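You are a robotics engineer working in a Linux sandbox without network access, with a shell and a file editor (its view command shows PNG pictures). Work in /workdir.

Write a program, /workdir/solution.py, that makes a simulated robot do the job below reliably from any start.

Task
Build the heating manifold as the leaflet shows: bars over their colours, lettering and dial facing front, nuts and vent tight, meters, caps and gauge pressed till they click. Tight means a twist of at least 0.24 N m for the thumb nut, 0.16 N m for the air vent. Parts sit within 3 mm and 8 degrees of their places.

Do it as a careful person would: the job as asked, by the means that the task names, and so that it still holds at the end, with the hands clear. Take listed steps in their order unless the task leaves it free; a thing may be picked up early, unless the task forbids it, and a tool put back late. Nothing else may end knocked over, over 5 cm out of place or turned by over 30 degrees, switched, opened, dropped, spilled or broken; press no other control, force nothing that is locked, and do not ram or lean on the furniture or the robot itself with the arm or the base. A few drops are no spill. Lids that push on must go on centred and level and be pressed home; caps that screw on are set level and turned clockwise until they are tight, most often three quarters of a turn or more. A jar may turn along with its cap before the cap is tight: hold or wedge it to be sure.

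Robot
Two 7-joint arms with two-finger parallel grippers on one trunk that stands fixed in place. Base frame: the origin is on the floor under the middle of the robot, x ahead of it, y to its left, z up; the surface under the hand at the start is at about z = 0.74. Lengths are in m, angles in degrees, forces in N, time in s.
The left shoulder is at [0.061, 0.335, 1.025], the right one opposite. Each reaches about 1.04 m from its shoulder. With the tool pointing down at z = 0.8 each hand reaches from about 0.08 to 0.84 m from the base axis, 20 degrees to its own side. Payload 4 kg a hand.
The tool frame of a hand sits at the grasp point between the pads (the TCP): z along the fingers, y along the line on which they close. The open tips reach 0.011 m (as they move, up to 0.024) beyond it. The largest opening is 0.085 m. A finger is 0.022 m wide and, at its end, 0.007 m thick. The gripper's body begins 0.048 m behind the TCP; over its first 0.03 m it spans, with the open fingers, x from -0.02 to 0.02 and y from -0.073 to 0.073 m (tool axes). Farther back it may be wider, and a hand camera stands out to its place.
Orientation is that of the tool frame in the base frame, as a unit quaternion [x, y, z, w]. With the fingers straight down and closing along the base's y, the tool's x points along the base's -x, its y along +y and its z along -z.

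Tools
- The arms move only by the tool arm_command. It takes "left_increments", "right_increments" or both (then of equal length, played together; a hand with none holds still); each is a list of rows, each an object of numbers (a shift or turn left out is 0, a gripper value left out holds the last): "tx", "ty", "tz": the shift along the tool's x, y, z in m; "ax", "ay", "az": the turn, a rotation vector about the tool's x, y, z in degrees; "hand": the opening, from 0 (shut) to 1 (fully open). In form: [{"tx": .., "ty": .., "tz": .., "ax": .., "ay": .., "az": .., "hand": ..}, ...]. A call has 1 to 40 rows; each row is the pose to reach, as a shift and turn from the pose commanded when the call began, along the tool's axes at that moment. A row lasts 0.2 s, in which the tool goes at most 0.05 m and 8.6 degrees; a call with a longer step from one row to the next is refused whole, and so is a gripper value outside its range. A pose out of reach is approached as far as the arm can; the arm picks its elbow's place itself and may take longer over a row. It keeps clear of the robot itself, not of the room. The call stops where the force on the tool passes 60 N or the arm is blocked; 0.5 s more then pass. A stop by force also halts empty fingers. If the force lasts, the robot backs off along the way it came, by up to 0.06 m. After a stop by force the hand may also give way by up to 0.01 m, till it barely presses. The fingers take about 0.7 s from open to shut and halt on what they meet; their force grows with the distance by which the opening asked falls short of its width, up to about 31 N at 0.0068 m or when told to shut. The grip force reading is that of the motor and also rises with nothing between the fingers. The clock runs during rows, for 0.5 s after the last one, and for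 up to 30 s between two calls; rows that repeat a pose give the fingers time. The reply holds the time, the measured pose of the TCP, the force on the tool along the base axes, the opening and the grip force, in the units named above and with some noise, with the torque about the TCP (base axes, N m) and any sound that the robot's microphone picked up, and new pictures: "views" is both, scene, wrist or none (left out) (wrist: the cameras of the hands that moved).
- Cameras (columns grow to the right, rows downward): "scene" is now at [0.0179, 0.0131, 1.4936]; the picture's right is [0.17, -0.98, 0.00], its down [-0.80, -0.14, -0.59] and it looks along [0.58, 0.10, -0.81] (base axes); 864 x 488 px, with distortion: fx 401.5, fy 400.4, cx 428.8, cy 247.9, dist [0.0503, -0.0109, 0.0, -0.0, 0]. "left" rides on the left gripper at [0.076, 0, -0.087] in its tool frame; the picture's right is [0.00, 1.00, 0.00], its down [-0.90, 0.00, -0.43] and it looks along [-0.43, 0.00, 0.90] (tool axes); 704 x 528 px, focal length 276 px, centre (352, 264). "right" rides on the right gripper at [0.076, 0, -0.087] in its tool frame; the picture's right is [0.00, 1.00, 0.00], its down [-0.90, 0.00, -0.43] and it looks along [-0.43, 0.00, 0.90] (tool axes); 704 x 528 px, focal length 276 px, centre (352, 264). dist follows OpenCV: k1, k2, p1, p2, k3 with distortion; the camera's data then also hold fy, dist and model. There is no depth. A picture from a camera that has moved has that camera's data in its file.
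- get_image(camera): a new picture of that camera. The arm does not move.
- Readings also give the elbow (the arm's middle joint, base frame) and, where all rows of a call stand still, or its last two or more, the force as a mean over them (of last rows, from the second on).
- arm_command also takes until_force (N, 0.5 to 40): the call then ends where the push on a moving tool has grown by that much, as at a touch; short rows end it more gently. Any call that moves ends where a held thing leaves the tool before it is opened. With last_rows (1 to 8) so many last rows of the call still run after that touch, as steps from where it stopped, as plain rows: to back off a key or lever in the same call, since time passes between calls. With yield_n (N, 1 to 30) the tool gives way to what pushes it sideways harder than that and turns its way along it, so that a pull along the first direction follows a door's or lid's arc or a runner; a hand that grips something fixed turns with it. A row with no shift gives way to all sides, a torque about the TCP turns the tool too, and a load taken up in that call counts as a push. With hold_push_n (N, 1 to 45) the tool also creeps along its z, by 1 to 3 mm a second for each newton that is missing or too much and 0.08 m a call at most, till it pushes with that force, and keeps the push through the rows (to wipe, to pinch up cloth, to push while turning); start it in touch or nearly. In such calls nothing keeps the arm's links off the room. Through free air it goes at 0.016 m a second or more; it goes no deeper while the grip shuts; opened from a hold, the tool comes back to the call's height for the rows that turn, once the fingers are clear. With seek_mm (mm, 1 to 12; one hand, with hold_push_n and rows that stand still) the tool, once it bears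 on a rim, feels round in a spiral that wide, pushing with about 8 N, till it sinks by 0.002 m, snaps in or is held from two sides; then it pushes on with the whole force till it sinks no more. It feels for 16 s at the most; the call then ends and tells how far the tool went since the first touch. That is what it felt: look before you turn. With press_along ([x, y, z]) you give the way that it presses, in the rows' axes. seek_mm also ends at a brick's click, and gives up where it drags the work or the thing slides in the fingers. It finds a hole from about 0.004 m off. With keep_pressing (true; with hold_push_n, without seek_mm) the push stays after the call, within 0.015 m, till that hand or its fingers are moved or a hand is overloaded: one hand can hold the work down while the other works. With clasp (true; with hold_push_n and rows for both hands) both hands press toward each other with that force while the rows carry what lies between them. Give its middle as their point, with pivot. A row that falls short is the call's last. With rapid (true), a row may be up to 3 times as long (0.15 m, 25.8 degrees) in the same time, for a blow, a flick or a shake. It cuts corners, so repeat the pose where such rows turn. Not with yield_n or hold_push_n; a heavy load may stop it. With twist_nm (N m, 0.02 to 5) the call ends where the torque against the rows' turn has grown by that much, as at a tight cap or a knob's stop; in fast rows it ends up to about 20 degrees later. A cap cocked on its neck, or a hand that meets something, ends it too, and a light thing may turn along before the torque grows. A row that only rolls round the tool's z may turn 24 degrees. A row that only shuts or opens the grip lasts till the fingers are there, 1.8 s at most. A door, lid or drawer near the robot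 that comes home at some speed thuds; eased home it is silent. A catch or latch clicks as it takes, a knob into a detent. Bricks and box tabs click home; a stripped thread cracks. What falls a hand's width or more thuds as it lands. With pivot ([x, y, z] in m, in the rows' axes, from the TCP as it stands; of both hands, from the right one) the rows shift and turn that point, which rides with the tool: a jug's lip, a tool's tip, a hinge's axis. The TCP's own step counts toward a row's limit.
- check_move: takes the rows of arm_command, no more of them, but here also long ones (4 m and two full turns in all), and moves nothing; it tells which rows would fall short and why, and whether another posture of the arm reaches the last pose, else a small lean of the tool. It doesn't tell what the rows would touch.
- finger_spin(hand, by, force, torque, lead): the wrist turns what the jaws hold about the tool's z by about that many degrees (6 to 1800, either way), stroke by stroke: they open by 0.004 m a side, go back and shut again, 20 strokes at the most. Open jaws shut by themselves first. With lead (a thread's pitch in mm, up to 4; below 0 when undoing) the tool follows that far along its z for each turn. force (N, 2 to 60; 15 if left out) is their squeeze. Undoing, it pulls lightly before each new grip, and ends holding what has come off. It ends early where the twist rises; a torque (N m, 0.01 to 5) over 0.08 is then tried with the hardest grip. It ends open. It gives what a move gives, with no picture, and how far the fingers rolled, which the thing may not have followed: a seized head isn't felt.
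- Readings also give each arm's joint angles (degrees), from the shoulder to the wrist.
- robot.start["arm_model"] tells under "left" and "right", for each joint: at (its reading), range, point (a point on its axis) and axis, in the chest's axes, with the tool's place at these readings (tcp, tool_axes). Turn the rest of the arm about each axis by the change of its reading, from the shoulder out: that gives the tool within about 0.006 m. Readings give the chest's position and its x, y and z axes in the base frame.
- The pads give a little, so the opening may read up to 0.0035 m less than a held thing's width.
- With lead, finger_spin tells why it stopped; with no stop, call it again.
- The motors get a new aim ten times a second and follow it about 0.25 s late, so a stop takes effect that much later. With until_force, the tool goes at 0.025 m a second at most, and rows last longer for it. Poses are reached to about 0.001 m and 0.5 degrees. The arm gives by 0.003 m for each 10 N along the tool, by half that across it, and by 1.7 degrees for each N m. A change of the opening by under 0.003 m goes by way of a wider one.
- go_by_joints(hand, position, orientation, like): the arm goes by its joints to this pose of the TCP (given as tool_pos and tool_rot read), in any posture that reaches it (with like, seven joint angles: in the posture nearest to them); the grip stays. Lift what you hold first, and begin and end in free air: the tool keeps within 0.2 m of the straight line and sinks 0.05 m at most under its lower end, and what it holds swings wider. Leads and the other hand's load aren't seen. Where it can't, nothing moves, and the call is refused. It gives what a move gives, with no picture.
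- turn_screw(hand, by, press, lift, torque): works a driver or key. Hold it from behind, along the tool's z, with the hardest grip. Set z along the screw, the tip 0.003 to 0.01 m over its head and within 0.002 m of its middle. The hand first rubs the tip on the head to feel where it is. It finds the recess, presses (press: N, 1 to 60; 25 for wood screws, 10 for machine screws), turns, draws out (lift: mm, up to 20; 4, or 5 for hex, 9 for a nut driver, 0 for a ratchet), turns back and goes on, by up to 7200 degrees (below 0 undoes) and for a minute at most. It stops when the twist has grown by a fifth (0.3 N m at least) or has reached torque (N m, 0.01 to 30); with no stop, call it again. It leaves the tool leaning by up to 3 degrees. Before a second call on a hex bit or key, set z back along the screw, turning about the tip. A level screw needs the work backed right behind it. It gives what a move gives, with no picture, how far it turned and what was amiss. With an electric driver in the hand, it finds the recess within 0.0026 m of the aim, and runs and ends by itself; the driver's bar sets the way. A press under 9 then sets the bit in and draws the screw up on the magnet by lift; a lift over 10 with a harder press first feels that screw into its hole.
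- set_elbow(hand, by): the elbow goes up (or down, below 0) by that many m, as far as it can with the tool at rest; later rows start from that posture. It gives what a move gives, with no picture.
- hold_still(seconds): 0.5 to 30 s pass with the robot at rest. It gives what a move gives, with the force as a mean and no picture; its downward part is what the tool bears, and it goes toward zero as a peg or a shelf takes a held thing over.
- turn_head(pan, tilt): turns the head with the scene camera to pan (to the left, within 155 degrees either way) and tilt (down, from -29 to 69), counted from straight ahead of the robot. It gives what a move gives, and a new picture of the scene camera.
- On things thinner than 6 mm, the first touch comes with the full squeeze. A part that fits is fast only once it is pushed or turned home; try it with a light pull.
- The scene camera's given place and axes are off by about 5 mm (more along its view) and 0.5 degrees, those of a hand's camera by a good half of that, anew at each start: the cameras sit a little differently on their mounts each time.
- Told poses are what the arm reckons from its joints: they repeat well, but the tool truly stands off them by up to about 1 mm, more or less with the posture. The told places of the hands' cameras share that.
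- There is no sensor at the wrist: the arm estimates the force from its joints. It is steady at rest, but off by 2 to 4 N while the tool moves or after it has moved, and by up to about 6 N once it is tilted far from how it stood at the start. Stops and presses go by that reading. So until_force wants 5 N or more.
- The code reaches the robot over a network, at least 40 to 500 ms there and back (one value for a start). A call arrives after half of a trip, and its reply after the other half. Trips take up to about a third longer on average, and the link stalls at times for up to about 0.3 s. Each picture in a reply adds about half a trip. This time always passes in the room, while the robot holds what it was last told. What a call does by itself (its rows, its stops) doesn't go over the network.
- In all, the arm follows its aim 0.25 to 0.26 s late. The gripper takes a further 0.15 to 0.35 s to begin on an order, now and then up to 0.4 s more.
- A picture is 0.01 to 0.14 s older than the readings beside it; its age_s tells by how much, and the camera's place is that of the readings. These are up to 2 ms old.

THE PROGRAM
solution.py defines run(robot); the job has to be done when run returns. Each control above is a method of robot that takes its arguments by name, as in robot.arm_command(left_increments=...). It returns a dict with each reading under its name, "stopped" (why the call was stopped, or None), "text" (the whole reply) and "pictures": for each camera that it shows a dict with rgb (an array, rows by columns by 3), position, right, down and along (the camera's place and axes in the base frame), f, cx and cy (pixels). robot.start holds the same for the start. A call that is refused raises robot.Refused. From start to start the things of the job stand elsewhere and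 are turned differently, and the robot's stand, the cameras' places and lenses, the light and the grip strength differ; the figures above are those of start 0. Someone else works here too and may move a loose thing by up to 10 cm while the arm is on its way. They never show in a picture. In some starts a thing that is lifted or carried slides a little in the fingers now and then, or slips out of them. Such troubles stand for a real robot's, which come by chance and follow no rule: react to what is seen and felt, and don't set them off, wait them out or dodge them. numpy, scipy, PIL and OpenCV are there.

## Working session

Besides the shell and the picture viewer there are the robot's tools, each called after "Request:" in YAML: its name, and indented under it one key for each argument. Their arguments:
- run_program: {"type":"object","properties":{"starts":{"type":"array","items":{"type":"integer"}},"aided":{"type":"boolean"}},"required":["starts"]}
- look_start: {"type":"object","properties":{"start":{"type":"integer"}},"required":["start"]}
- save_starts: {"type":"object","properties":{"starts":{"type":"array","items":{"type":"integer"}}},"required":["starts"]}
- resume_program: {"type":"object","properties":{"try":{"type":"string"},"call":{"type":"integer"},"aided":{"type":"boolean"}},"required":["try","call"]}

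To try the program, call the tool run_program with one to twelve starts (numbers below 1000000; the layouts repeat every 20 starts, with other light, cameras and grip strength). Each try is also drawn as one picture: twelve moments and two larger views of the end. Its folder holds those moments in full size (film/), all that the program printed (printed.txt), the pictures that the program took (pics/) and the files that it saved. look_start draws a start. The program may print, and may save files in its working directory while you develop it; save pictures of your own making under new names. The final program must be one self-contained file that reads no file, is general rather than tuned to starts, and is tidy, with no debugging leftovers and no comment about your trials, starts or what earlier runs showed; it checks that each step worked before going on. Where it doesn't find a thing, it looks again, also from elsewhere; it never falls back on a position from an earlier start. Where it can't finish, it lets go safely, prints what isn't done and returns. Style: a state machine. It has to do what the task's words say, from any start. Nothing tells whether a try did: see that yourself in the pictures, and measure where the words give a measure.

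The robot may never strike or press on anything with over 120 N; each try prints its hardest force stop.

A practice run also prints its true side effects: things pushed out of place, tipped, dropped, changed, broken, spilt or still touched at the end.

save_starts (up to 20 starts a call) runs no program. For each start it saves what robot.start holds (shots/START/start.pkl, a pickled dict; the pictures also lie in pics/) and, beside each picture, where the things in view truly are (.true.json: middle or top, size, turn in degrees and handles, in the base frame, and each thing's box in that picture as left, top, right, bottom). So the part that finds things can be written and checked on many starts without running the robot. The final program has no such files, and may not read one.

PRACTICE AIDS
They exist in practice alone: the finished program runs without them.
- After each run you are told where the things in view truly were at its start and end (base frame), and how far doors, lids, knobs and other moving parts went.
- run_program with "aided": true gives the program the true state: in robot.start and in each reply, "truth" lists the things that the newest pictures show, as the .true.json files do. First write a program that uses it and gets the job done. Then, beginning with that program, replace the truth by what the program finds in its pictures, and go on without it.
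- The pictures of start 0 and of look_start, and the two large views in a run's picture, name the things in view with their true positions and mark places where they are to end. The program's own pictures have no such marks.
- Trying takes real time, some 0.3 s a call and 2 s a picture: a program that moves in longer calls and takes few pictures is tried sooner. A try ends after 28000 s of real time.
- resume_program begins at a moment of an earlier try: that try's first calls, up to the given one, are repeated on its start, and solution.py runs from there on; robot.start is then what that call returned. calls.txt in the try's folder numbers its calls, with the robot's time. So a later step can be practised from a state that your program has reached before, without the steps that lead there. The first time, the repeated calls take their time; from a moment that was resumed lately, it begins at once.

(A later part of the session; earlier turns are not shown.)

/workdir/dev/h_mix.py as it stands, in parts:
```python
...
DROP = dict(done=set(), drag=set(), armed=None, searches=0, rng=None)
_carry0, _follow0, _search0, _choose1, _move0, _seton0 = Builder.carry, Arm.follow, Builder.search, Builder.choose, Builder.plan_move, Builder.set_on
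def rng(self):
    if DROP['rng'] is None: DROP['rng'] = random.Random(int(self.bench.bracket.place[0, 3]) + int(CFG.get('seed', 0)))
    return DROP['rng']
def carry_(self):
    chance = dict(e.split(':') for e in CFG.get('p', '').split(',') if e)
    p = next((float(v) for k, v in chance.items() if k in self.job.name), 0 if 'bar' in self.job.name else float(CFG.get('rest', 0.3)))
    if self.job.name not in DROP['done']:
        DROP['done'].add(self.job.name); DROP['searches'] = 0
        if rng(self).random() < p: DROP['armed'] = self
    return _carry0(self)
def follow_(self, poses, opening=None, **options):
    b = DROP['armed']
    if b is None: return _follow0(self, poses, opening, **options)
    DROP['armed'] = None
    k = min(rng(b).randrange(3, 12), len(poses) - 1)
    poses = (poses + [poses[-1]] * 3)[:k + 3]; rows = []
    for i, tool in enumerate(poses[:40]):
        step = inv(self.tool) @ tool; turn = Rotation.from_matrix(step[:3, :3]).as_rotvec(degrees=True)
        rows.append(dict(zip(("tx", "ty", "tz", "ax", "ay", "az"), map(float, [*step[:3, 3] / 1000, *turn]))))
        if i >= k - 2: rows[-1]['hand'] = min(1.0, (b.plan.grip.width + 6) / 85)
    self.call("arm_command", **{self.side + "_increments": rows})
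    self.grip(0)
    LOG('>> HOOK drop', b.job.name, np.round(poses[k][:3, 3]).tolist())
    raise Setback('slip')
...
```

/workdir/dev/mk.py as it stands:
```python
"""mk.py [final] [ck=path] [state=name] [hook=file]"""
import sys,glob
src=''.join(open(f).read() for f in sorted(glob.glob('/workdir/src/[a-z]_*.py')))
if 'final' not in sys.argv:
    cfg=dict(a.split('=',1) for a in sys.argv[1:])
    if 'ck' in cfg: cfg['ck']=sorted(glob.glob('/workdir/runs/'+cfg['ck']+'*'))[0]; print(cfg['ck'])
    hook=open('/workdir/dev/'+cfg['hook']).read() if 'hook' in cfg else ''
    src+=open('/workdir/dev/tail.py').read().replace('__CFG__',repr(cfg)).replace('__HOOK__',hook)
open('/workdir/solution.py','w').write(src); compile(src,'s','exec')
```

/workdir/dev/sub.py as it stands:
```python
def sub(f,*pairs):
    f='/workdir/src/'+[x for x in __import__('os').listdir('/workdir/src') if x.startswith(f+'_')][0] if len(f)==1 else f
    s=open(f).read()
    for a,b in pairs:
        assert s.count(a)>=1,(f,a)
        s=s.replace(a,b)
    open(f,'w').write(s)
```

```bash
cd /workdir; sed -n 398,470p runs/027_start401/log.txt | sed -e 's/arm_co //' -e 's/, /,/g' -e 's/^ *//' | cut -c1-150; echo; sed -n 408,445p runs/027_start411/log.txt | sed -e 's/arm_co //' -e 's/, /,/g' -e 's/^ *//' | cut -c1-150; echo;  sed -n 132,175p runs/027_start407/log.txt | sed -e 's/arm_co //' -e 's/, /,/g' -e 's/^ *//' | cut -c1-150
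```

```text
[231] approach insert 2
#232 t658 l n12 {} -> [351.5,456.2,1070.3] w84.7 F[-1.2,2.8,0.0] g0 T0.11 j3,7 30,25 ey335   
#233 t660 set_el l n0 {'by': 0.3} -> [351.5,456.3,1070.4] w84.7 F[-0.6,1.3,-0.1] g0 T0.07 j3,7 30,25 ey335   
#234 t664 r n20 {'views': 'wrist'} -> [868.0,-259.6,823.0] w85.3 F[0.7,-2.2,-1.4] g0 T0.23 j3,7 -1,36 ey-331   
plan insert 2 right insert [883.7,-251.1,740.0,3.1,0.0] hand yaw 213 lean -20  cpu 0.3
[234] grasp insert 2
#235 t667 r n1 {} -> [867.9,-259.6,822.6] w33.3 F[0.6,-2.0,-0.7] g0 T0.26 j3,7 -1,36 ey-330   
#236 t668 r n3 {} -> [871.8,-257.7,797.1] w33.7 F[0.7,-2.7,-0.6] g0 T0.09 j3,7 -1,36 ey-330   
#237 t670 r n5 {'until_force': 12} -> [877.7,-254.7,779.9] w33.3 F[1.4,-2.4,0.3] g0 T0.3 j3,7 -1,36 ey-327   
#238 t671 r n1 {} -> [877.8,-254.8,780.3] w20.1 F[1.3,-2.5,0.3] g36 T0.29 j3,7 -1,36 ey-327   
#239 t673 r n4 {} -> [877.9,-255.0,802.0] w20.1 F[2.0,-2.9,-1.7] g36 T0.2 j3,7 -1,35 ey-327   
[239] carry insert 2
#240 t675 r n21 {'views': 'wrist'} -> [800.2,-253.4,857.3] w0.0 F[1.5,-2.2,-1.5] g26 T0.06 j3,7 2,35 ey-313 @ 8 (right hand): the held thing left the 
>> insert 2: stopped in row 8 (right hand): the held thing left the tool; the commanded pose is now the measured one
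[240] recover insert 2
#241 t676 r n1 {} -> [801.0,-256.0,857.6] w0.0 F[0.6,-2.0,-1.3] g26 T0.06 j3,7 2,35 ey-314   
#242 t677 r n2 {} -> [800.8,-256.0,872.9] w0.0 F[0.8,-2.1,-3.5] g26 T0.05 j3,7 2,34 ey-314   
#243 t679 r n1 {'views': 'wrist'} -> [800.9,-255.8,872.3] w85.3 F[0.7,-1.9,-2.7] g0 T0.03 j3,7 2,34 ey-314   
[243] choose insert 2
[243] search insert 2
#244 t682 r n6 {'views': 'wrist'} -> [800.6,-256.9,899.9] w85.3 F[0.0,-2.5,-0.7] g0 T0.17 j3,7 11,5 ey-281   
lacking [] missing [] leaflet [835.9,56.8] datum [np.float64(0.3),np.float64(-0.1)] cpu 1.3
insert [427.3,-342.5,740.0,-0.2,0.0]
insert on its side [846.6,-287.2,740.0,12.2,0.0]
[244] choose insert 2
plan insert 2 right insert on its side [846.6,-287.2,740.0,12.2,0.0] hand yaw 192 lean -10 RELAY insert on its side[360.0,-90.0,740.0,120.0,0.0] cpu 1
[244] approach insert 2
#245 t687 r n4 {'views': 'wrist'} -> [836.3,-288.8,810.8] w85.3 F[-0.3,-3.1,-0.7] g0 T0.38 j3,7 9,13 ey-308   
plan insert 2 right insert on its side [846.8,-287.2,740.0,12.1,0.0] hand yaw 192 lean -10 RELAY insert on its side[540.0,-80.0,740.0,-30.0,0.0] cpu 3
[245] grasp insert 2
#246 t692 r n1 {} -> [836.3,-288.9,810.8] w34.0 F[-0.3,-3.2,-0.8] g0 T0.35 j3,7 9,13 ey-308   
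#247 t694 r n2 {} -> [836.7,-288.3,790.2] w34.0 F[-1.6,-2.8,0.7] g0 T0.24 j3,7 9,12 ey-306   
#248 t695 r n6 {'until_force': 12} -> [843.5,-288.2,768.0] w34.0 F[-0.5,-2.5,-0.4] g0 T0.16 j3,7 8,13 ey-310   
#249 t697 r n1 {} -> [843.5,-288.1,767.6] w0.0 F[-0.5,-2.8,-0.7] g30 T0.17 j3,7 8,13 ey-310   
>> insert 2: the fingers are 0 mm apart,and not on the part
[249] recover insert 2
#250 t698 r n1 {} -> [843.5,-288.1,767.7] w34.0 F[-0.5,-2.7,-0.8] g0 T0.17 j3,7 8,13 ey-310   
#251 t700 r n4 {} -> [838.3,-288.8,790.5] w34.0 F[-0.7,-2.3,-1.9] g0 T-0.03 j3,7 8,13 ey-309   
#252 t701 r n4 {} -> [837.7,-289.2,815.2] w34.0 F[1.1,-2.4,-2.3] g0 T0.03 j3,7 8,13 ey-310   
#253 t703 r n1 {'views': 'wrist'} -> [837.6,-289.2,815.1] w84.7 F[0.9,-2.3,-1.9] g0 T0.05 j3,7 8,13 ey-310   
[253] choose insert 2
plan insert 2 right insert on its side [846.8,-287.2,740.0,12.1,0.0] hand yaw 167 lean -10 RELAY insert on its side[360.0,-90.0,740.0,0.0,0.0] cpu 1.7
[253] approach insert 2
#254 t709 r n15 {'views': 'wrist'} -> [836.4,-284.8,809.9] w84.7 F[-0.6,-2.4,0.2] g0 T0.23 j3,7 14,-15 ey-288   
>> insert 2: the insert on its side is not where it was
plan insert 2 right insert on its side [846.8,-287.2,740.0,12.1,0.0] hand yaw 167 lean -10 RELAY insert on its side[360.0,-90.0,740.0,0.0,0.0] cpu 1.3
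[254] choose insert 2
plan insert 2 right insert on its side [825.7,-361.0,740.0,19.4,0.0] hand yaw 199 lean -10 RELAY insert on its side[360.0,-90.0,740.0,120.0,0.0] cpu 1
[254] approach insert 2
#255 t715 r n14 {'views': 'wrist'} -> [821.1,-362.4,842.1] w84.7 F[0.1,-1.4,-0.3] g0 T0.33 j3,7 6,25 ey-357   
plan insert 2 right insert on its side [826.2,-360.6,740.0,20.9,0.0] hand yaw 201 lean -10 RELAY insert on its side[540.0,-80.0,740.0,-30.0,0.0] cpu 4
[255] grasp insert 2
#256 t722 r n1 {} -> [820.9,-362.5,841.7] w28.6 F[0.2,-1.7,-0.3] g0 T0.3 j3,7 6,25 ey-357   
#257 t723 r n4 {} -> [824.7,-361.3,791.6] w28.6 F[0.1,-1.6,0.4] g0 T0.27 j3,7 5,27 ey-357   
#258 t725 r n6 {'until_force': 12} -> [828.9,-359.1,767.6] w28.6 F[-0.4,-2.1,0.5] g0 T0.08 j3,7 5,27 ey-358   
#259 t726 r n1 {} -> [828.9,-359.2,767.7] w23.1 F[-0.4,-2.3,0.5] g37 T0.08 j3,7 5,27 ey-358   
#260 t728 r n4 {} -> [828.7,-359.0,789.9] w23.1 F[0.6,-1.5,-2.7] g37 T0.12 j3,7 5,27 ey-358   
[260] set_down insert 2
#261 t732 r n18 {'views': 'wrist'} -> [541.6,-82.3,791.8] w22.8 F[0.4,-1.9,0.4] g37 T0.26 j3,7 28,-48 ey-101   
fit follow_slide d [-1.5,0.5,0.7,-0.0,0.6] at [543.4,-84.0,771.2] q0.62
fit follow_slide d [-2.3,0.4,-2.1,-0.0,0.2] at [542.2,-83.2,768.9] q0.67
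fit follow_slide d [1.4,0.2,1.7,0.0,0.3] at [546.1,-85.2,760.8] q0.40
fit follow_slide d [1.0,0.2,1.6,0.0,0.2] at [545.7,-84.9,755.8] q0.48
fit follow_slide d [0.2,0.4,-0.3,0.0,0.5] at [539.5,-81.7,771.5] q0.36
fit follow_slide d [-0.4,0.3,-0.7,-0.0,0.3] at [549.3,-87.1,773.9] q0.39
#262 t734 r n3 {} -> [542.9,-81.8,775.5] w22.8 F[-0.2,-2.6,-0.1] g37 T0.32 j3,7 27,-48 ey-95   
#263 t736 r n5 {'until_force': 8} -> [542.7,-81.6,768.0] w22.8 F[-0.6,-3.4,-0.9] g37 T0.38 j3,7 27,-48 ey-93   
#264 t737 r n1 {} -> [542.8,-81.6,768.0] w28.6 F[-0.8,-3.5,-0.8] g0 T0.39 j3,7 27,-48 ey-93   
#265 t738 r n4 {} -> [538.7,-79.4,791.6] w28.6 F[-0.2,-3.9,-1.8] g0 T0.35 j3,7 29,-48 ey-95   
#266 t740 set_el r n0 {'by': 0.3} -> [539.0,-79.3,791.9] w28.6 F[-0.7,-3.3,-0.2] g0 T0.35 j3,7 23,-53 ey-110   
#267 t741 r n4 {} -> [538.2,-79.3,815.0] w28.6 F[0.7,-3.4,-1.9] g0 T0.24 j3,7 24,-53 ey-117   
#268 t743 r n1 {'views': 'wrist'} -> [538.2,-79.3,815.0] w85.3 F[0.6,-3.2,-2.1] g0 T0.24 j3,7 24,-53 ey-117   
[268] choose insert 2

#231 t726 l n4 {} -> [619.2,137.4,870.1] w32.8 F[-1.0,-1.5,-0.8] g0 T-0.07 j3,7 4,14 ey227   
#232 t728 l n3 {} -> [619.0,137.4,884.7] w32.8 F[0.8,-0.2,1.6] g0 T0.02 j3,7 4,14 ey229   
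#233 t730 l n1 {'views': 'wrist'} -> [619.1,137.3,885.2] w85.0 F[0.0,-1.2,1.7] g0 T0.18 j3,7 4,14 ey229   
[233] inspect insert 1
match insert [-0.6,0.6,-0.8,0.5]
[233] choose insert 1
plan insert 2 right insert [497.6,-263.3,740.0,41.9,0.0] hand yaw 192 lean 0  cpu 0.2
[233] approach insert 2
#234 t734 l n13 {} -> [348.8,442.1,1069.5] w85.0 F[0.5,-0.7,0.6] g0 T0.05 j3,7 19,22 ey336   
#235 t737 r n12 {'views': 'wrist'} -> [497.6,-262.8,818.5] w84.6 F[-1.6,0.0,-1.4] g0 T0.08 j3,7 9,11 ey-272   
>> insert 2: the insert is not where it was
plan insert 2 right insert [497.6,-263.3,740.0,41.9,0.0] hand yaw 192 lean 0  cpu 0.6
[235] choose insert 2
plan insert 2 right insert [516.4,-215.8,740.0,39.8,0.0] hand yaw 130 lean 0  cpu 0.2
[235] approach insert 2
#236 t741 r n12 {} -> [516.1,-218.9,881.5] w84.6 F[-2.0,0.0,0.6] g0 T0.16 j3,7 27,-44 ey-216   
#237 t743 set_el r n0 {'by': 0.3} -> [516.0,-218.9,881.6] w84.6 F[-1.8,1.1,-0.5] g0 T0.13 j3,7 14,-52 ey-250   
#238 t745 r n4 {'views': 'wrist'} -> [515.9,-215.8,820.5] w84.6 F[-0.2,-0.5,0.4] g0 T0.04 j3,7 13,-54 ey-236   
>> insert 2: the insert is not where it was
plan insert 2 right insert [516.4,-215.8,740.0,39.8,0.0] hand yaw 130 lean 0  cpu 2.3
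[238] choose insert 2
plan insert 2 right insert [533.4,-174.1,740.0,39.7,0.0] hand yaw 190 lean 0  cpu 0.3
[238] approach insert 2
#239 t752 r n16 {'views': 'wrist'} -> [533.6,-174.5,819.2] w84.6 F[-1.6,-1.5,1.4] g0 T0.02 j3,7 -2,-9 ey-256   
plan insert 2 right insert [533.8,-173.8,740.0,40.4,0.0] hand yaw 190 lean 0  cpu 2.1
[239] grasp insert 2
#240 t757 r n1 {} -> [533.8,-174.3,818.7] w33.1 F[-1.9,-1.5,1.7] g0 T0.0 j3,7 -2,-9 ey-256   
#241 t758 r n2 {} -> [533.5,-174.3,799.3] w33.1 F[-1.8,0.5,1.1] g0 T0.12 j3,7 -2,-9 ey-253   
#242 t760 r n5 {'until_force': 12} -> [533.8,-173.4,779.3] w33.1 F[-0.8,2.0,0.1] g0 T0.21 j3,7 -1,-9 ey-247   
#243 t762 r n1 {} -> [533.9,-173.4,779.7] w19.9 F[-1.4,2.6,-0.8] g34 T0.15 j3,7 -1,-9 ey-247   
#244 t763 r n4 {} -> [534.4,-173.4,801.2] w19.9 F[-2.9,0.2,-0.5] g35 T-0.1 j3,7 -1,-9 ey-251   
[244] carry insert 2
#245 t767 r n12 {} -> [600.5,31.5,876.6] w19.9 F[-3.1,0.0,-2.0] g35 T0.12 j3,7 -15,32 ey-170   
#246 t768 r n3 {'views': 'wrist'} -> [618.4,87.5,887.4] w19.9 F[1.0,0.9,-1.7] g35 T-0.03 j3,7 -17,49 ey-122   
fit follow_slide d [-0.1,0.2,0.3,0.0,0.2] at [618.6,87.5,866.5] q0.67
fit follow_slide d [-1.3,0.1,-2.9,0.0,0.0] at [618.5,86.2,864.7] q0.75
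fit follow_slide d [-0.4,0.1,0.1,0.0,0.6] at [618.5,87.2,856.7] q0.30
fit follow_slide d [0.6,-0.0,0.1,0.0,0.4] at [618.4,88.1,851.7] q0.33

[68] inspect blue bar
match blue bar [-0.1,0.3,-0.8,0.1]
[68] choose blue bar
plan strap 1 left strap [520.7,333.4,740.0,11.0,0.0] hand yaw 191 lean -0  cpu 0.0
[68] approach strap 1
#69 t156 l n9 {} -> [507.6,226.6,881.1] w85.2 F[-0.1,-1.9,-0.1] g0 T0.13 j3,7 4,31 ey277   
#70 t158 l n10 {'views': 'wrist'} -> [520.4,333.4,826.6] w85.2 F[0.0,-0.5,0.2] g0 T0.28 j3,7 18,3 ey287   
plan strap 1 left strap [519.1,333.3,740.0,10.9,0.0] hand yaw 191 lean -0  cpu 0.4
[70] grasp strap 1
#71 t160 l n1 {} -> [520.3,333.2,827.0] w33.5 F[-0.2,-0.3,-0.5] g0 T0.17 j3,7 18,3 ey287   
#72 t161 l n3 {} -> [519.6,333.0,785.9] w33.5 F[-0.7,-0.3,0.8] g0 T0.0 j3,7 16,4 ey289   
#73 t163 l n5 {'until_force': 12} -> [519.2,333.4,766.8] w33.5 F[-0.3,0.3,0.7] g0 T0.1 j3,7 15,5 ey290   
#74 t165 l n1 {} -> [519.2,333.3,766.9] w0.0 F[-0.6,0.3,1.2] g29 T0.14 j3,7 15,5 ey290   
>> strap 1: the fingers are 0 mm apart,and not on the part
[74] recover strap 1
#75 t166 l n1 {} -> [519.2,333.3,766.9] w32.8 F[-0.7,0.1,1.5] g0 T0.07 j3,7 15,5 ey290   
#76 t167 l n4 {} -> [519.1,333.4,785.1] w32.8 F[-0.4,-0.6,-1.1] g0 T0.14 j3,7 16,4 ey289   
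#77 t169 l n4 {} -> [519.2,333.9,827.2] w32.8 F[0.6,0.1,-0.5] g0 T0.2 j3,7 17,3 ey289   
#78 t170 l n1 {'views': 'wrist'} -> [519.1,334.0,827.0] w85.2 F[0.2,0.2,-0.2] g0 T0.24 j3,7 17,3 ey289   
[78] choose strap 1
plan strap 1 left strap [519.1,333.3,740.0,10.9,0.0] hand yaw 191 lean 30  cpu 0.2
[78] approach strap 1
#79 t172 l n6 {'views': 'wrist'} -> [550.3,338.2,807.6] w85.2 F[0.8,-1.3,-0.6] g0 T0.17 j3,7 15,1 ey318   
>> strap 1: the strap is not where it was
plan strap 1 left strap [519.1,333.3,740.0,10.9,0.0] hand yaw 191 lean 30  cpu 1.0
[79] choose strap 1
[79] search strap 1
#80 t176 l n8 {'views': 'wrist'} -> [517.8,334.1,901.0] w85.2 F[-1.3,-0.2,0.2] g0 T-0.01 j3,7 15,12 ey307   
lacking [] missing [] leaflet [834.2,63.2] datum [np.float64(0.6),np.float64(0.4)] cpu 1.0
strap [686.9,130.9,740.0,166.1,0.0]
strap [596.2,367.2,740.0,11.2,0.0]
[80] choose strap 1
plan strap 1 left strap [596.2,367.2,740.0,11.2,0.0] hand yaw 191 lean 0  cpu 0.0
[80] approach strap 1
#81 t179 l n9 {'views': 'wrist'} -> [596.9,366.8,804.6] w85.2 F[-0.4,0.6,-0.2] g0 T0.09 j3,7 17,5 ey306   
plan strap 1 left strap [596.0,366.9,740.0,11.3,0.0] hand yaw 191 lean 0  cpu 1.2
[81] grasp strap 1
#82 t182 l n1 {} -> [597.0,366.9,804.7] w33.1 F[-0.8,0.3,-0.5] g0 T0.06 j3,7 17,5 ey306   
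#83 t183 l n2 {} -> [596.3,367.1,785.2] w33.1 F[-1.1,0.0,2.1] g0 T0.17 j3,7 16,5 ey306   
#84 t184 l n5 {'until_force': 12} -> [596.1,366.9,767.9] w33.1 F[0.0,0.8,0.9] g0 T0.1 j3,7 15,6 ey308   
#85 t186 l n1 {} -> [595.9,366.9,768.1] w20.0 F[-0.1,-1.4,0.4] g36 T0.18 j3,7 15,6 ey311   
#86 t187 l n4 {} -> [595.5,367.0,789.7] w20.0 F[-0.1,-1.0,-1.6] g36 T0.04 j3,7 16,6 ey310   
[86] carry strap 1
#87 t189 l n8 {'views': 'wrist'} -> [476.3,235.8,883.6] w20.0 F[0.4,0.0,-1.6] g36 T0.09 j3,7 13,6 ey264   
```

```bash
cd /workdir; python3 - <<'E'
import sys; sys.path.insert(0,'dev')
from sub import sub
sub('/workdir/dev/h_mix.py',("if rng(self).random() < p: DROP['armed'] = self","if rng(self).random() < p: DROP['armed'], DROP['left'] = self, rng(self).randrange(3, 30)"),
("""    DROP['armed'] = None
    k = min(rng(b).randrange(3, 12), len(poses) - 1)
""","""    if DROP['left'] >= len(poses) and 'views' not in options:
        DROP['left'] -= len(poses); return _follow0(self, poses, opening, **options)
    DROP['armed'] = None
    k = DROP['left'] if DROP['left'] < len(poses) else rng(b).randrange(len(poses))
"""))
E
python3 dev/mk.py hook=h_mix.py p=gauge:0.7,vent:0.5,bar:0.3,strap:0.4 rest=0.25 seed=2
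```

```text
(no output)
```

Request:
run_program:
  starts: [12,13,14,15,16,17,18,19,400,404,405,408]
  aided: true

```text
start 12: the program ran to its end; ended at 1225 s after 551 calls; force stops 0; side effects: none; picture: runs/030_start12/film.png
truly, at the start (base frame, m): manifold bracket middle [0.586, -0.035, 0.789], turned 96.0 degrees; red manifold bar middle [0.798, 0.319, 0.78], turned -90.0 degrees; blue manifold bar middle [0.726, 0.319, 0.78], turned -90.0 degrees; clamp strap middle [0.536, 0.161, 0.748], turned 82.0 degrees; clamp strap middle [0.493, 0.268, 0.748], turned 107.0 degrees; red lock collar middle [0.742, -0.543, 0.752], turned 0.0 degrees; valve insert middle [0.454, -0.419, 0.755], turned 8.0 degrees; red lock collar middle [0.515, -0.478, 0.752], turned -126.0 degrees; valve insert middle [0.838, -0.339, 0.755], turned 11.0 degrees; red lock collar middle [0.807, -0.503, 0.752], turned 109.0 degrees; valve insert middle [0.428, -0.288, 0.755], turned 73.0 degrees; thumb nut middle [0.556, 0.378, 0.749], turned -125.0 degrees; thumb nut middle [0.661, 0.271, 0.749], turned 55.0 degrees; flow meter middle [0.758, -0.247, 0.775], turned -88.0 degrees; blue valve cap middle [0.557, -0.289, 0.759], turned 9.0 degrees; flow meter middle [0.76, -0.307, 0.775], turned -88.0 degrees
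truly, at the end (base frame, m): manifold bracket middle [0.586, -0.035, 0.789], turned 96.0 degrees; red manifold bar middle [0.631, -0.03, 0.794], turned 96.0 degrees; blue manifold bar middle [0.541, -0.039, 0.794], turned 96.0 degrees; clamp strap middle [0.599, -0.159, 0.814], turned -84.0 degrees; clamp strap middle [0.574, 0.089, 0.814], turned 96.0 degrees; red lock collar middle [0.629, -0.008, 0.824], turned 81.0 degrees; valve insert middle [0.544, -0.067, 0.828], turned 36.0 degrees; red lock collar middle [0.639, -0.108, 0.824], turned -45.0 degrees; red lock collar middle [0.634, -0.058, 0.824], turned 177.0 degrees; thumb nut middle [0.573, 0.089, 0.838], turned -150.0 degrees; thumb nut middle [0.598, -0.16, 0.838], turned 35.0 degrees; flow meter middle [0.639, -0.108, 0.844], turned -84.0 degrees; blue valve cap middle [0.549, -0.116, 0.831], turned 70.0 degrees; flow meter middle [0.634, -0.058, 0.844], turned -24.0 degrees; blue valve cap middle [0.243, 0.028, 0.757], turned -29.0 degrees; flow meter middle [0.628, -0.008, 0.844], turned 34.0 degrees
HOOK skip cap 2 not found
HOOK skip air vent not found
The manifold is built.

start 13: the program ran to its end; ended at 2079 s after 843 calls; force stops 0; side effects: none; picture: runs/030_start13/film.png
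truly, at the start (base frame, m): manifold bracket middle [0.609, 0.008, 0.789], turned -88.0 degrees; red manifold bar middle [0.789, 0.362, 0.78], turned -87.0 degrees; blue manifold bar middle [0.717, 0.358, 0.78], turned -87.0 degrees; clamp strap middle [0.494, 0.275, 0.748], turned -48.0 degrees; clamp strap middle [0.742, 0.045, 0.748], turned 0.0 degrees; red lock collar middle [0.752, -0.064, 0.752], turned 69.0 degrees; valve insert middle [0.547, -0.241, 0.755], turned -33.0 degrees; red lock collar middle [0.746, -0.494, 0.752], turned 6.0 degrees; valve insert middle [0.743, -0.117, 0.755], turned -161.0 degrees; red lock collar middle [0.687, -0.519, 0.752], turned 150.0 degrees; valve insert middle [0.462, -0.32, 0.755], turned 10.0 degrees; thumb nut middle [0.636, 0.347, 0.749], turned -105.0 degrees; thumb nut middle [0.645, 0.417, 0.749], turned 85.0 degrees; flow meter middle [0.78, -0.225, 0.775], turned -92.0 degrees; blue valve cap middle [0.525, -0.188, 0.759], turned -87.0 degrees; flow meter middle [0.778, -0.285, 0.775], turned -92.0 degrees
truly, at the end (base frame, m): manifold bracket middle [0.609, 0.008, 0.789], turned -88.0 degrees; red manifold bar middle [0.565, 0.006, 0.794], turned -88.0 degrees; blue manifold bar middle [0.655, 0.011, 0.794], turned -88.0 degrees; clamp strap middle [0.615, -0.117, 0.814], turned -87.0 degrees; clamp strap middle [0.604, 0.132, 0.814], turned 92.0 degrees; red lock collar middle [0.564, 0.034, 0.824], turned 77.0 degrees; red lock collar middle [0.566, -0.016, 0.824], turned -133.0 degrees; valve insert middle [0.655, -0.012, 0.828], turned 33.0 degrees; thumb nut middle [0.604, 0.133, 0.838], turned -132.0 degrees; thumb nut middle [0.615, -0.117, 0.838], turned -32.0 degrees; flow meter middle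 [0.564, 0.034, 0.844], turned 157.0 degrees; blue valve cap middle [0.6, 0.106, 0.769], turned 174.0 degrees; flow meter middle [0.566, -0.016, 0.844], turned -26.0 degrees; blue valve cap middle [0.653, 0.039, 0.831], turned 48.0 degrees; flow meter middle [0.777, -0.345, 0.775], turned -91.0 degrees; blue valve cap middle [0.651, 0.089, 0.831], turned 153.0 degrees
HOOK skip cap 3 tries
HOOK skip meter 1 tries
HOOK skip collar 1 not found
The manifold is built.

start 14: the program ran to its end; ended at 559 s after 214 calls; force stops 0; side effects: none; picture: runs/030_start14/film.png
truly, at the start (base frame, m): manifold bracket middle [0.596, 0.045, 0.789], turned 157.0 degrees; red manifold bar middle [0.732, 0.395, 0.78], turned -88.0 degrees; blue manifold bar middle [0.66, 0.393, 0.78], turned -88.0 degrees; clamp strap middle [0.491, 0.279, 0.748], turned -11.0 degrees; clamp strap middle [0.323, 0.407, 0.748], turned -177.0 degrees; red lock collar middle [0.523, -0.408, 0.752], turned 93.0 degrees; valve insert middle [0.395, -0.329, 0.755], turned -155.0 degrees; red lock collar middle [0.673, -0.444, 0.752], turned -108.0 degrees; valve insert middle [0.814, -0.291, 0.755], turned -74.0 degrees; red lock collar middle [0.685, -0.508, 0.752], turned -130.0 degrees; valve insert middle [0.549, -0.288, 0.755], turned -51.0 degrees; thumb nut middle [0.51, 0.435, 0.749], turned -122.0 degrees; thumb nut middle [0.576, 0.49, 0.749], turned -113.0 degrees; flow meter middle [0.732, -0.175, 0.775], turned -90.0 degrees; blue valve cap middle [0.5, -0.182, 0.759], turned 36.0 degrees; flow meter middle [0.732, -0.235, 0.775], turned -90.0 degrees
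truly, at the end (base frame, m): manifold bracket middle [0.596, 0.045, 0.789], turned 157.0 degrees; red manifold bar middle [0.614, 0.086, 0.794], turned 158.0 degrees; blue manifold bar middle [0.578, 0.006, 0.802], turned 157.0 degrees; clamp strap middle [0.466, 0.28, 0.748], turned -9.0 degrees; clamp strap middle [0.323, 0.407, 0.748], turned -177.0 degrees; red lock collar middle [0.523, -0.408, 0.752], turned 93.0 degrees; valve insert middle [0.395, -0.329, 0.755], turned -155.0 degrees; red lock collar middle [0.673, -0.444, 0.752], turned -108.0 degrees; red lock collar middle [0.685, -0.508, 0.752], turned -130.0 degrees; valve insert middle [0.549, -0.288, 0.755], turned -51.0 degrees; thumb nut middle [0.463, 0.433, 0.749], turned -111.0 degrees; thumb nut middle [0.532, 0.499, 0.749], turned -108.0 degrees; flow meter middle [0.732, -0.175, 0.775], turned -90.0 degrees; blue valve cap middle [0.351, -0.02, 0.759], turned 65.0 degrees; blue valve cap middle [0.35, -0.131, 0.759], turned 175.0 degrees; blue valve cap middle [0.608, -0.285, 0.759], turned -115.0 degrees
HOOK skip blue bar tries

start 15: the program ran to its end; ended at 1571 s after 657 calls; force stops 0; side effects: none; picture: runs/030_start15/film.png
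truly, at the start (base frame, m): manifold bracket middle [0.557, 0.049, 0.789], turned -89.0 degrees; red manifold bar middle [0.758, 0.444, 0.78], turned -79.0 degrees; blue manifold bar middle [0.688, 0.43, 0.78], turned -79.0 degrees; clamp strap middle [0.4, 0.054, 0.748], turned 36.0 degrees; clamp strap middle [0.526, 0.539, 0.748], turned -119.0 degrees; red lock collar middle [0.352, -0.222, 0.752], turned -62.0 degrees; valve insert middle [0.822, -0.373, 0.755], turned 29.0 degrees; red lock collar middle [0.441, -0.342, 0.752], turned 154.0 degrees; valve insert middle [0.519, -0.138, 0.755], turned 157.0 degrees; red lock collar middle [0.825, -0.27, 0.752], turned 179.0 degrees; valve insert middle [0.679, -0.074, 0.755], turned -132.0 degrees; thumb nut middle [0.521, 0.368, 0.749], turned -68.0 degrees; thumb nut middle [0.573, 0.445, 0.749], turned -57.0 degrees; flow meter middle [0.732, -0.175, 0.775], turned -90.0 degrees; blue valve cap middle [0.519, -0.194, 0.759], turned -73.0 degrees; flow meter middle [0.732, -0.235, 0.775], turned -90.0 degrees
truly, at the end (base frame, m): manifold bracket middle [0.557, 0.049, 0.789], turned -89.0 degrees; red manifold bar middle [0.512, 0.048, 0.794], turned -89.0 degrees; blue manifold bar middle [0.602, 0.05, 0.794], turned -89.0 degrees; clamp strap middle [0.555, 0.174, 0.814], turned 91.0 degrees; clamp strap middle [0.56, -0.076, 0.814], turned -89.0 degrees; red lock collar middle [0.511, 0.126, 0.824], turned -43.0 degrees; red lock collar middle [0.512, 0.076, 0.824], turned -145.0 degrees; red lock collar middle [0.513, 0.025, 0.824], turned -120.0 degrees; thumb nut middle [0.554, 0.174, 0.838], turned -83.0 degrees; thumb nut middle [0.559, -0.076, 0.838], turned 32.0 degrees; flow meter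 middle [0.51, 0.126, 0.844], turned -28.0 degrees; blue valve cap middle [0.6, 0.128, 0.831], turned -87.0 degrees; flow meter middle [0.555, -0.023, 0.782], turned -76.0 degrees; blue valve cap middle [0.601, 0.078, 0.831], turned -44.0 degrees; flow meter middle [0.513, 0.026, 0.844], turned -87.0 degrees; blue valve cap middle [0.602, 0.028, 0.831], turned -24.0 degrees
HOOK skip meter 2 not found
The manifold is built.

start 16: the program ran to its end; ended at 1514 s after 687 calls; force stops 0; side effects: none; picture: runs/030_start16/film.png
truly, at the start (base frame, m): manifold bracket middle [0.646, -0.007, 0.789], turned -89.0 degrees; red manifold bar middle [0.788, 0.379, 0.78], turned -91.0 degrees; blue manifold bar middle [0.716, 0.38, 0.78], turned -91.0 degrees; clamp strap middle [0.447, 0.149, 0.748], turned 97.0 degrees; clamp strap middle [0.378, 0.297, 0.748], turned 143.0 degrees; red lock collar middle [0.4, -0.236, 0.752], turned -13.0 degrees; valve insert middle [0.661, -0.46, 0.755], turned 63.0 degrees; red lock collar middle [0.46, -0.314, 0.752], turned -41.0 degrees; valve insert middle [0.801, -0.113, 0.755], turned 175.0 degrees; red lock collar middle [0.455, -0.085, 0.752], turned 115.0 degrees; valve insert middle [0.604, -0.447, 0.755], turned -99.0 degrees; thumb nut middle [0.573, 0.398, 0.749], turned 85.0 degrees; thumb nut middle [0.63, 0.319, 0.749], turned -119.0 degrees; flow meter middle [0.792, -0.224, 0.775], turned -92.0 degrees; blue valve cap middle [0.608, -0.212, 0.759], turned -99.0 degrees; flow meter middle [0.79, -0.284, 0.775], turned -92.0 degrees
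truly, at the end (base frame, m): manifold bracket middle [0.646, -0.007, 0.789], turned -89.0 degrees; red manifold bar middle [0.602, -0.008, 0.794], turned -89.0 degrees; blue manifold bar middle [0.691, -0.004, 0.794], turned -89.0 degrees; clamp strap middle [0.645, 0.119, 0.814], turned 91.0 degrees; clamp strap middle [0.649, -0.131, 0.814], turned -88.0 degrees; red lock collar middle [0.602, 0.02, 0.824], turned 30.0 degrees; red lock collar middle [0.603, -0.03, 0.824], turned 20.0 degrees; red lock collar middle [0.601, 0.07, 0.824], turned 146.0 degrees; thumb nut middle [0.649, -0.132, 0.838], turned 41.0 degrees; thumb nut middle [0.644, 0.118, 0.838], turned -132.0 degrees; flow meter middle [0.6, 0.07, 0.844], turned 33.0 degrees; blue valve cap middle [0.691, 0.024, 0.831], turned 47.0 degrees; flow meter middle [0.601, 0.02, 0.844], turned -31.0 degrees; blue valve cap middle [0.69, 0.074, 0.831], turned -70.0 degrees; flow meter middle [0.602, -0.03, 0.844], turned -28.0 degrees; blue valve cap middle [0.692, -0.026, 0.831], turned -39.0 degrees
HOOK skip air vent not found
The manifold is built.

start 17: the program ran to its end; ended at 248 s after 108 calls; force stops 0; side effects: none; picture: runs/030_start17/film.png
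truly, at the start (base frame, m): manifold bracket middle [0.58, 0.068, 0.789], turned -90.0 degrees; red manifold bar middle [0.735, 0.406, 0.78], turned -86.0 degrees; blue manifold bar middle [0.663, 0.401, 0.78], turned -86.0 degrees; clamp strap middle [0.471, 0.292, 0.748], turned 0.0 degrees; clamp strap middle [0.375, 0.355, 0.748], turned -89.0 degrees; red lock collar middle [0.38, 0.023, 0.752], turned 29.0 degrees; valve insert middle [0.614, -0.416, 0.755], turned 164.0 degrees; red lock collar middle [0.763, -0.434, 0.752], turned 81.0 degrees; valve insert middle [0.631, -0.28, 0.755], turned 44.0 degrees; red lock collar middle [0.589, -0.138, 0.752], turned -112.0 degrees; valve insert middle [0.835, -0.23, 0.755], turned 120.0 degrees; thumb nut middle [0.559, 0.342, 0.749], turned 73.0 degrees; thumb nut middle [0.488, 0.451, 0.749], turned 103.0 degrees; flow meter middle [0.735, -0.178, 0.775], turned -91.0 degrees; blue valve cap middle [0.517, -0.202, 0.759], turned -115.0 degrees; flow meter middle [0.734, -0.238, 0.775], turned -91.0 degrees
truly, at the end (base frame, m): manifold bracket middle [0.58, 0.068, 0.789], turned -90.0 degrees; red manifold bar middle [0.535, 0.069, 0.794], turned -90.0 degrees; blue manifold bar middle [0.621, 0.166, 0.805], turned -83.0 degrees; clamp strap middle [0.349, -0.13, 0.748], turned 30.0 degrees; clamp strap middle [0.375, 0.355, 0.748], turned -89.0 degrees; red lock collar middle [0.38, 0.023, 0.752], turned 29.0 degrees; valve insert middle [0.614, -0.416, 0.755], turned 164.0 degrees; red lock collar middle [0.763, -0.434, 0.752], turned 81.0 degrees; red lock collar middle [0.589, -0.138, 0.752], turned -112.0 degrees; thumb nut middle [0.35, 0.12, 0.749], turned -78.0 degrees; blue valve cap middle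 [0.517, -0.202, 0.759], turned -115.0 degrees; blue valve cap middle [0.572, -0.263, 0.759], turned -89.0 degrees; blue valve cap middle [0.476, -0.309, 0.759], turned -97.0 degrees; pressure gauge middle [0.733, -0.358, 0.781], turned -91.0 degrees; air vent middle [0.669, -0.357, 0.777], turned -91.0 degrees; fittings holder middle [0.702, -0.268, 0.748], turned -91.0 degrees
HOOK skip blue bar tries

start 18: the program ran to its end; ended at 539 s after 215 calls; force stops 0; side effects: none; picture: runs/030_start18/film.png
truly, at the start (base frame, m): manifold bracket middle [0.518, 0.076, 0.789], turned -168.0 degrees; red manifold bar middle [0.73, 0.418, 0.78], turned -89.0 degrees; blue manifold bar middle [0.658, 0.417, 0.78], turned -89.0 degrees; clamp strap middle [0.521, 0.321, 0.748], turned -173.0 degrees; clamp strap middle [0.589, 0.277, 0.748], turned -3.0 degrees; red lock collar middle [0.589, -0.107, 0.752], turned -179.0 degrees; valve insert middle [0.642, -0.437, 0.755], turned -40.0 degrees; red lock collar middle [0.437, -0.34, 0.752], turned 123.0 degrees; valve insert middle [0.638, -0.092, 0.755], turned 53.0 degrees; red lock collar middle [0.334, -0.161, 0.752], turned 5.0 degrees; valve insert middle [0.81, -0.23, 0.755], turned -91.0 degrees; thumb nut middle [0.404, 0.341, 0.749], turned -100.0 degrees; thumb nut middle [0.581, 0.502, 0.749], turned -70.0 degrees; flow meter middle [0.72, -0.174, 0.775], turned -92.0 degrees; blue valve cap middle [0.526, -0.17, 0.759], turned -116.0 degrees; flow meter middle [0.718, -0.234, 0.775], turned -92.0 degrees
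truly, at the end (base frame, m): manifold bracket middle [0.518, 0.076, 0.789], turned -168.0 degrees; red manifold bar middle [0.508, 0.12, 0.794], turned -168.0 degrees; blue manifold bar middle [0.544, 0.037, 0.806], turned -168.0 degrees; clamp strap middle [0.521, 0.321, 0.748], turned -173.0 degrees; clamp strap middle [0.43, -0.12, 0.748], turned 120.0 degrees; red lock collar middle [0.431, 0.23, 0.752], turned -149.0 degrees; valve insert middle [0.642, -0.437, 0.755], turned -40.0 degrees; red lock collar middle [0.437, -0.34, 0.752], turned 123.0 degrees; valve insert middle [0.349, -0.051, 0.755], turned 90.0 degrees; red lock collar middle [0.334, -0.161, 0.752], turned 5.0 degrees; thumb nut middle [0.404, 0.341, 0.749], turned -100.0 degrees; thumb nut middle [0.581, 0.502, 0.749], turned -70.0 degrees; blue valve cap middle [0.526, -0.17, 0.759], turned -116.0 degrees; blue valve cap middle [0.503, -0.24, 0.759], turned -67.0 degrees; flow meter middle [0.716, -0.294, 0.775], turned -92.0 degrees; blue valve cap middle [0.526, -0.306, 0.759], turned -56.0 degrees
HOOK skip blue bar tries

start 19: the program ran to its end; ended at 1266 s after 541 calls; force stops 0; side effects: none; picture: runs/030_start19/film.png
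truly, at the start (base frame, m): manifold bracket middle [0.496, -0.115, 0.789], turned -23.0 degrees; red manifold bar middle [0.735, 0.218, 0.78], turned -87.0 degrees; blue manifold bar middle [0.663, 0.214, 0.78], turned -87.0 degrees; clamp strap middle [0.407, 0.173, 0.748], turned -175.0 degrees; clamp strap middle [0.54, 0.129, 0.748], turned 11.0 degrees; red lock collar middle [0.337, -0.423, 0.752], turned 175.0 degrees; valve insert middle [0.702, -0.125, 0.755], turned 83.0 degrees; red lock collar middle [0.578, -0.643, 0.752], turned -3.0 degrees; valve insert middle [0.837, -0.357, 0.755], turned 148.0 degrees; red lock collar middle [0.451, -0.404, 0.752], turned -114.0 degrees; valve insert middle [0.831, -0.407, 0.755], turned -112.0 degrees; thumb nut middle [0.523, 0.253, 0.749], turned -114.0 degrees; thumb nut middle [0.588, 0.346, 0.749], turned -88.0 degrees; flow meter middle [0.731, -0.338, 0.775], turned -92.0 degrees; blue valve cap middle [0.528, -0.306, 0.759], turned -89.0 degrees; flow meter middle [0.728, -0.398, 0.775], turned -92.0 degrees
truly, at the end (base frame, m): manifold bracket middle [0.496, -0.115, 0.789], turned -23.0 degrees; red manifold bar middle [0.479, -0.157, 0.794], turned -22.0 degrees; blue manifold bar middle [0.512, -0.073, 0.794], turned -23.0 degrees; clamp strap middle [0.38, -0.067, 0.814], turned 158.0 degrees; clamp strap middle [0.611, -0.162, 0.814], turned -21.0 degrees; red lock collar middle [0.453, -0.146, 0.824], turned -177.0 degrees; valve insert middle [0.44, -0.043, 0.828], turned 98.0 degrees; red lock collar middle [0.499, -0.165, 0.824], turned -23.0 degrees; valve insert middle [0.486, -0.062, 0.828], turned 97.0 degrees; red lock collar middle [0.407, -0.126, 0.824], turned -92.0 degrees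; valve insert middle [0.532, -0.081, 0.828], turned -143.0 degrees; thumb nut middle [0.38, -0.067, 0.838], turned -152.0 degrees; thumb nut middle [0.611, -0.163, 0.838], turned -125.0 degrees; flow meter middle [0.407, -0.127, 0.844], turned -84.0 degrees; blue valve cap middle [0.44, -0.043, 0.831], turned -81.0 degrees; flow meter middle [0.453, -0.146, 0.844], turned -81.0 degrees
HOOK skip gauge not found
The manifold is built.

start 400: the program ran to its end; ended at 1767 s after 791 calls; force stops 0; side effects: mf nut is still touched; picture: runs/030_start400/film.png
truly, at the start (base frame, m): manifold bracket middle [0.616, 0.057, 0.789], turned -87.0 degrees; red manifold bar middle [0.738, 0.44, 0.78], turned -97.0 degrees; blue manifold bar middle [0.666, 0.449, 0.78], turned -97.0 degrees; clamp strap middle [0.464, 0.347, 0.748], turned 85.0 degrees; clamp strap middle [0.363, 0.064, 0.748], turned -169.0 degrees; red lock collar middle [0.482, 0.123, 0.752], turned 165.0 degrees; valve insert middle [0.438, -0.07, 0.755], turned 133.0 degrees; red lock collar middle [0.493, -0.203, 0.752], turned -5.0 degrees; valve insert middle [0.809, -0.411, 0.755], turned -171.0 degrees; red lock collar middle [0.826, -0.283, 0.752], turned -145.0 degrees; valve insert middle [0.638, -0.136, 0.755], turned -61.0 degrees; thumb nut middle [0.437, 0.448, 0.749], turned -100.0 degrees; thumb nut middle [0.545, 0.473, 0.749], turned -97.0 degrees; flow meter middle [0.735, -0.2, 0.775], turned -93.0 degrees; blue valve cap middle [0.561, -0.182, 0.759], turned 29.0 degrees; flow meter middle [0.732, -0.26, 0.775], turned -93.0 degrees
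truly, at the end (base frame, m): manifold bracket middle [0.615, 0.057, 0.789], turned -87.0 degrees; red manifold bar middle [0.571, 0.054, 0.794], turned -87.0 degrees; blue manifold bar middle [0.658, 0.061, 0.805], turned -88.0 degrees; clamp strap middle [0.609, 0.181, 0.816], turned 92.0 degrees; clamp strap middle [0.576, -0.06, 0.814], turned 106.0 degrees; red lock collar middle [0.567, 0.132, 0.824], turned -55.0 degrees; red lock collar middle [0.57, 0.082, 0.824], turned 52.0 degrees; red lock collar middle [0.573, 0.032, 0.824], turned -82.0 degrees; thumb nut middle [0.175, 0.16, 0.744], turned -179.0 degrees; thumb nut middle [0.609, 0.181, 0.838], turned -117.0 degrees; flow meter middle [0.567, 0.132, 0.844], turned -87.0 degrees; blue valve cap middle [0.657, 0.141, 0.836], turned -18.0 degrees; flow meter middle [0.57, 0.082, 0.844], turned 153.0 degrees; blue valve cap middle [0.659, 0.092, 0.84], turned -36.0 degrees; flow meter middle [0.572, 0.032, 0.844], turned -87.0 degrees; blue valve cap middle [0.661, 0.042, 0.843], turned -9.0 degrees
HOOK skip air vent not found
The manifold is built.

start 404: the program ran to its end; ended at 1150 s after 529 calls; force stops 0; side effects: none; picture: runs/030_start404/film.png
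truly, at the start (base frame, m): manifold bracket middle [0.492, -0.035, 0.789], turned 88.0 degrees; red manifold bar middle [0.746, 0.295, 0.78], turned -90.0 degrees; blue manifold bar middle [0.674, 0.295, 0.78], turned -90.0 degrees; clamp strap middle [0.44, 0.17, 0.748], turned -86.0 degrees; clamp strap middle [0.59, 0.199, 0.748], turned -26.0 degrees; red lock collar middle [0.374, -0.373, 0.752], turned -91.0 degrees; valve insert middle [0.824, -0.366, 0.755], turned 40.0 degrees; red lock collar middle [0.724, -0.064, 0.752], turned -176.0 degrees; valve insert middle [0.665, -0.059, 0.755], turned -53.0 degrees; red lock collar middle [0.462, -0.394, 0.752], turned 138.0 degrees; valve insert middle [0.757, -0.16, 0.755], turned 35.0 degrees; thumb nut middle [0.429, 0.307, 0.749], turned -126.0 degrees; thumb nut middle [0.59, 0.317, 0.749], turned -146.0 degrees; flow meter middle [0.729, -0.289, 0.775], turned -90.0 degrees; blue valve cap middle [0.502, -0.287, 0.759], turned -99.0 degrees; flow meter middle [0.729, -0.349, 0.775], turned -90.0 degrees
truly, at the end (base frame, m): manifold bracket middle [0.492, -0.035, 0.789], turned 88.0 degrees; red manifold bar middle [0.537, -0.036, 0.794], turned 88.0 degrees; blue manifold bar middle [0.447, -0.033, 0.794], turned 88.0 degrees; clamp strap middle [0.489, -0.159, 0.814], turned 89.0 degrees; clamp strap middle [0.496, 0.091, 0.814], turned -92.0 degrees; red lock collar middle [0.538, -0.014, 0.824], turned -33.0 degrees; red lock collar middle [0.536, -0.114, 0.824], turned -134.0 degrees; red lock collar middle [0.537, -0.064, 0.824], turned -148.0 degrees; thumb nut middle [0.488, -0.16, 0.838], turned -173.0 degrees; thumb nut middle [0.495, 0.09, 0.838], turned -175.0 degrees; flow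 meter middle [0.535, -0.114, 0.844], turned -93.0 degrees; blue valve cap middle [0.444, -0.111, 0.831], turned 7.0 degrees; flow meter middle [0.537, -0.064, 0.844], turned -32.0 degrees; blue valve cap middle [0.446, -0.061, 0.831], turned -18.0 degrees; flow meter middle [0.538, -0.014, 0.844], turned 28.0 degrees; blue valve cap middle [0.447, -0.011, 0.831], turned 76.0 degrees
The manifold is built.

start 405: the program ran to its end; ended at 1081 s after 455 calls; force stops 0; side effects: none; picture: runs/030_start405/film.png
truly, at the start (base frame, m): manifold bracket middle [0.572, 0.041, 0.789], turned -88.0 degrees; red manifold bar middle [0.733, 0.396, 0.78], turned -94.0 degrees; blue manifold bar middle [0.661, 0.4, 0.78], turned -94.0 degrees; clamp strap middle [0.404, 0.081, 0.748], turned -136.0 degrees; clamp strap middle [0.49, 0.283, 0.748], turned -4.0 degrees; red lock collar middle [0.554, -0.425, 0.752], turned 115.0 degrees; valve insert middle [0.492, -0.278, 0.755], turned 47.0 degrees; red lock collar middle [0.737, 0.024, 0.752], turned -145.0 degrees; valve insert middle [0.806, -0.271, 0.755], turned -172.0 degrees; red lock collar middle [0.674, -0.481, 0.752], turned 35.0 degrees; valve insert middle [0.714, 0.138, 0.755], turned -103.0 degrees; thumb nut middle [0.472, 0.396, 0.749], turned -120.0 degrees; thumb nut middle [0.538, 0.489, 0.749], turned -69.0 degrees; flow meter middle [0.731, -0.175, 0.775], turned -90.0 degrees; blue valve cap middle [0.511, -0.201, 0.759], turned 54.0 degrees; flow meter middle [0.732, -0.235, 0.775], turned -90.0 degrees
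truly, at the end (base frame, m): manifold bracket middle [0.572, 0.041, 0.789], turned -88.0 degrees; red manifold bar middle [0.528, 0.039, 0.794], turned -88.0 degrees; blue manifold bar middle [0.617, 0.041, 0.794], turned -88.0 degrees; clamp strap middle [0.577, -0.085, 0.814], turned -89.0 degrees; clamp strap middle [0.568, 0.165, 0.814], turned 91.0 degrees; red lock collar middle [0.527, 0.067, 0.824], turned -166.0 degrees; red lock collar middle [0.524, 0.117, 0.824], turned -159.0 degrees; red lock collar middle [0.528, 0.017, 0.824], turned 110.0 degrees; thumb nut middle [0.568, 0.165, 0.838], turned -149.0 degrees; thumb nut middle [0.577, -0.084, 0.838], turned -127.0 degrees; flow meter middle [0.525, 0.117, 0.844], turned -91.0 degrees; blue valve cap middle [0.615, 0.119, 0.831], turned 41.0 degrees; flow meter middle [0.526, 0.067, 0.844], turned -27.0 degrees; blue valve cap middle [0.616, 0.069, 0.831], turned -52.0 degrees; flow meter middle [0.528, 0.017, 0.844], turned -89.0 degrees; blue valve cap middle [0.618, 0.019, 0.831], turned -32.0 degrees
HOOK skip gauge not found
The manifold is built.

start 408: the program ran to its end; ended at 1484 s after 640 calls; force stops 0; side effects: none; picture: runs/030_start408/film.png
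truly, at the start (base frame, m): manifold bracket middle [0.48, 0.028, 0.789], turned 39.0 degrees; red manifold bar middle [0.786, 0.275, 0.78], turned -94.0 degrees; blue manifold bar middle [0.714, 0.28, 0.78], turned -94.0 degrees; clamp strap middle [0.454, 0.411, 0.748], turned -168.0 degrees; clamp strap middle [0.554, 0.302, 0.748], turned 100.0 degrees; red lock collar middle [0.507, -0.263, 0.752], turned 152.0 degrees; valve insert middle [0.459, -0.368, 0.755], turned 61.0 degrees; red lock collar middle [0.884, -0.411, 0.752], turned 86.0 degrees; valve insert middle [0.765, 0.019, 0.755], turned 161.0 degrees; red lock collar middle [0.439, -0.304, 0.752], turned 103.0 degrees; valve insert middle [0.682, -0.344, 0.755], turned -31.0 degrees; thumb nut middle [0.566, 0.399, 0.749], turned -96.0 degrees; thumb nut middle [0.618, 0.423, 0.749], turned -107.0 degrees; flow meter middle [0.782, -0.225, 0.775], turned -90.0 degrees; blue valve cap middle [0.637, -0.236, 0.759], turned 19.0 degrees; flow meter middle [0.782, -0.285, 0.775], turned -90.0 degrees
truly, at the end (base frame, m): manifold bracket middle [0.479, 0.028, 0.789], turned 39.0 degrees; red manifold bar middle [0.508, -0.008, 0.794], turned 39.0 degrees; blue manifold bar middle [0.451, 0.062, 0.794], turned 39.0 degrees; clamp strap middle [0.576, 0.107, 0.814], turned -142.0 degrees; clamp strap middle [0.383, -0.051, 0.814], turned -141.0 degrees; red lock collar middle [0.448, -0.058, 0.824], turned 176.0 degrees; red lock collar middle [0.525, 0.005, 0.824], turned -143.0 degrees; red lock collar middle [0.486, -0.026, 0.824], turned 144.0 degrees; thumb nut middle [0.383, -0.051, 0.838], turned -148.0 degrees; thumb nut middle [0.576, 0.107, 0.838], turned -153.0 degrees; flow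 meter middle [0.447, -0.057, 0.844], turned -23.0 degrees; blue valve cap middle [0.391, 0.013, 0.831], turned 43.0 degrees; flow meter middle [0.486, -0.026, 0.844], turned -25.0 degrees; blue valve cap middle [0.43, 0.045, 0.831], turned -44.0 degrees; flow meter middle [0.525, 0.006, 0.844], turned -23.0 degrees; blue valve cap middle [0.468, 0.076, 0.831], turned -72.0 degrees
HOOK skip gauge not found
The manifold is built.
```

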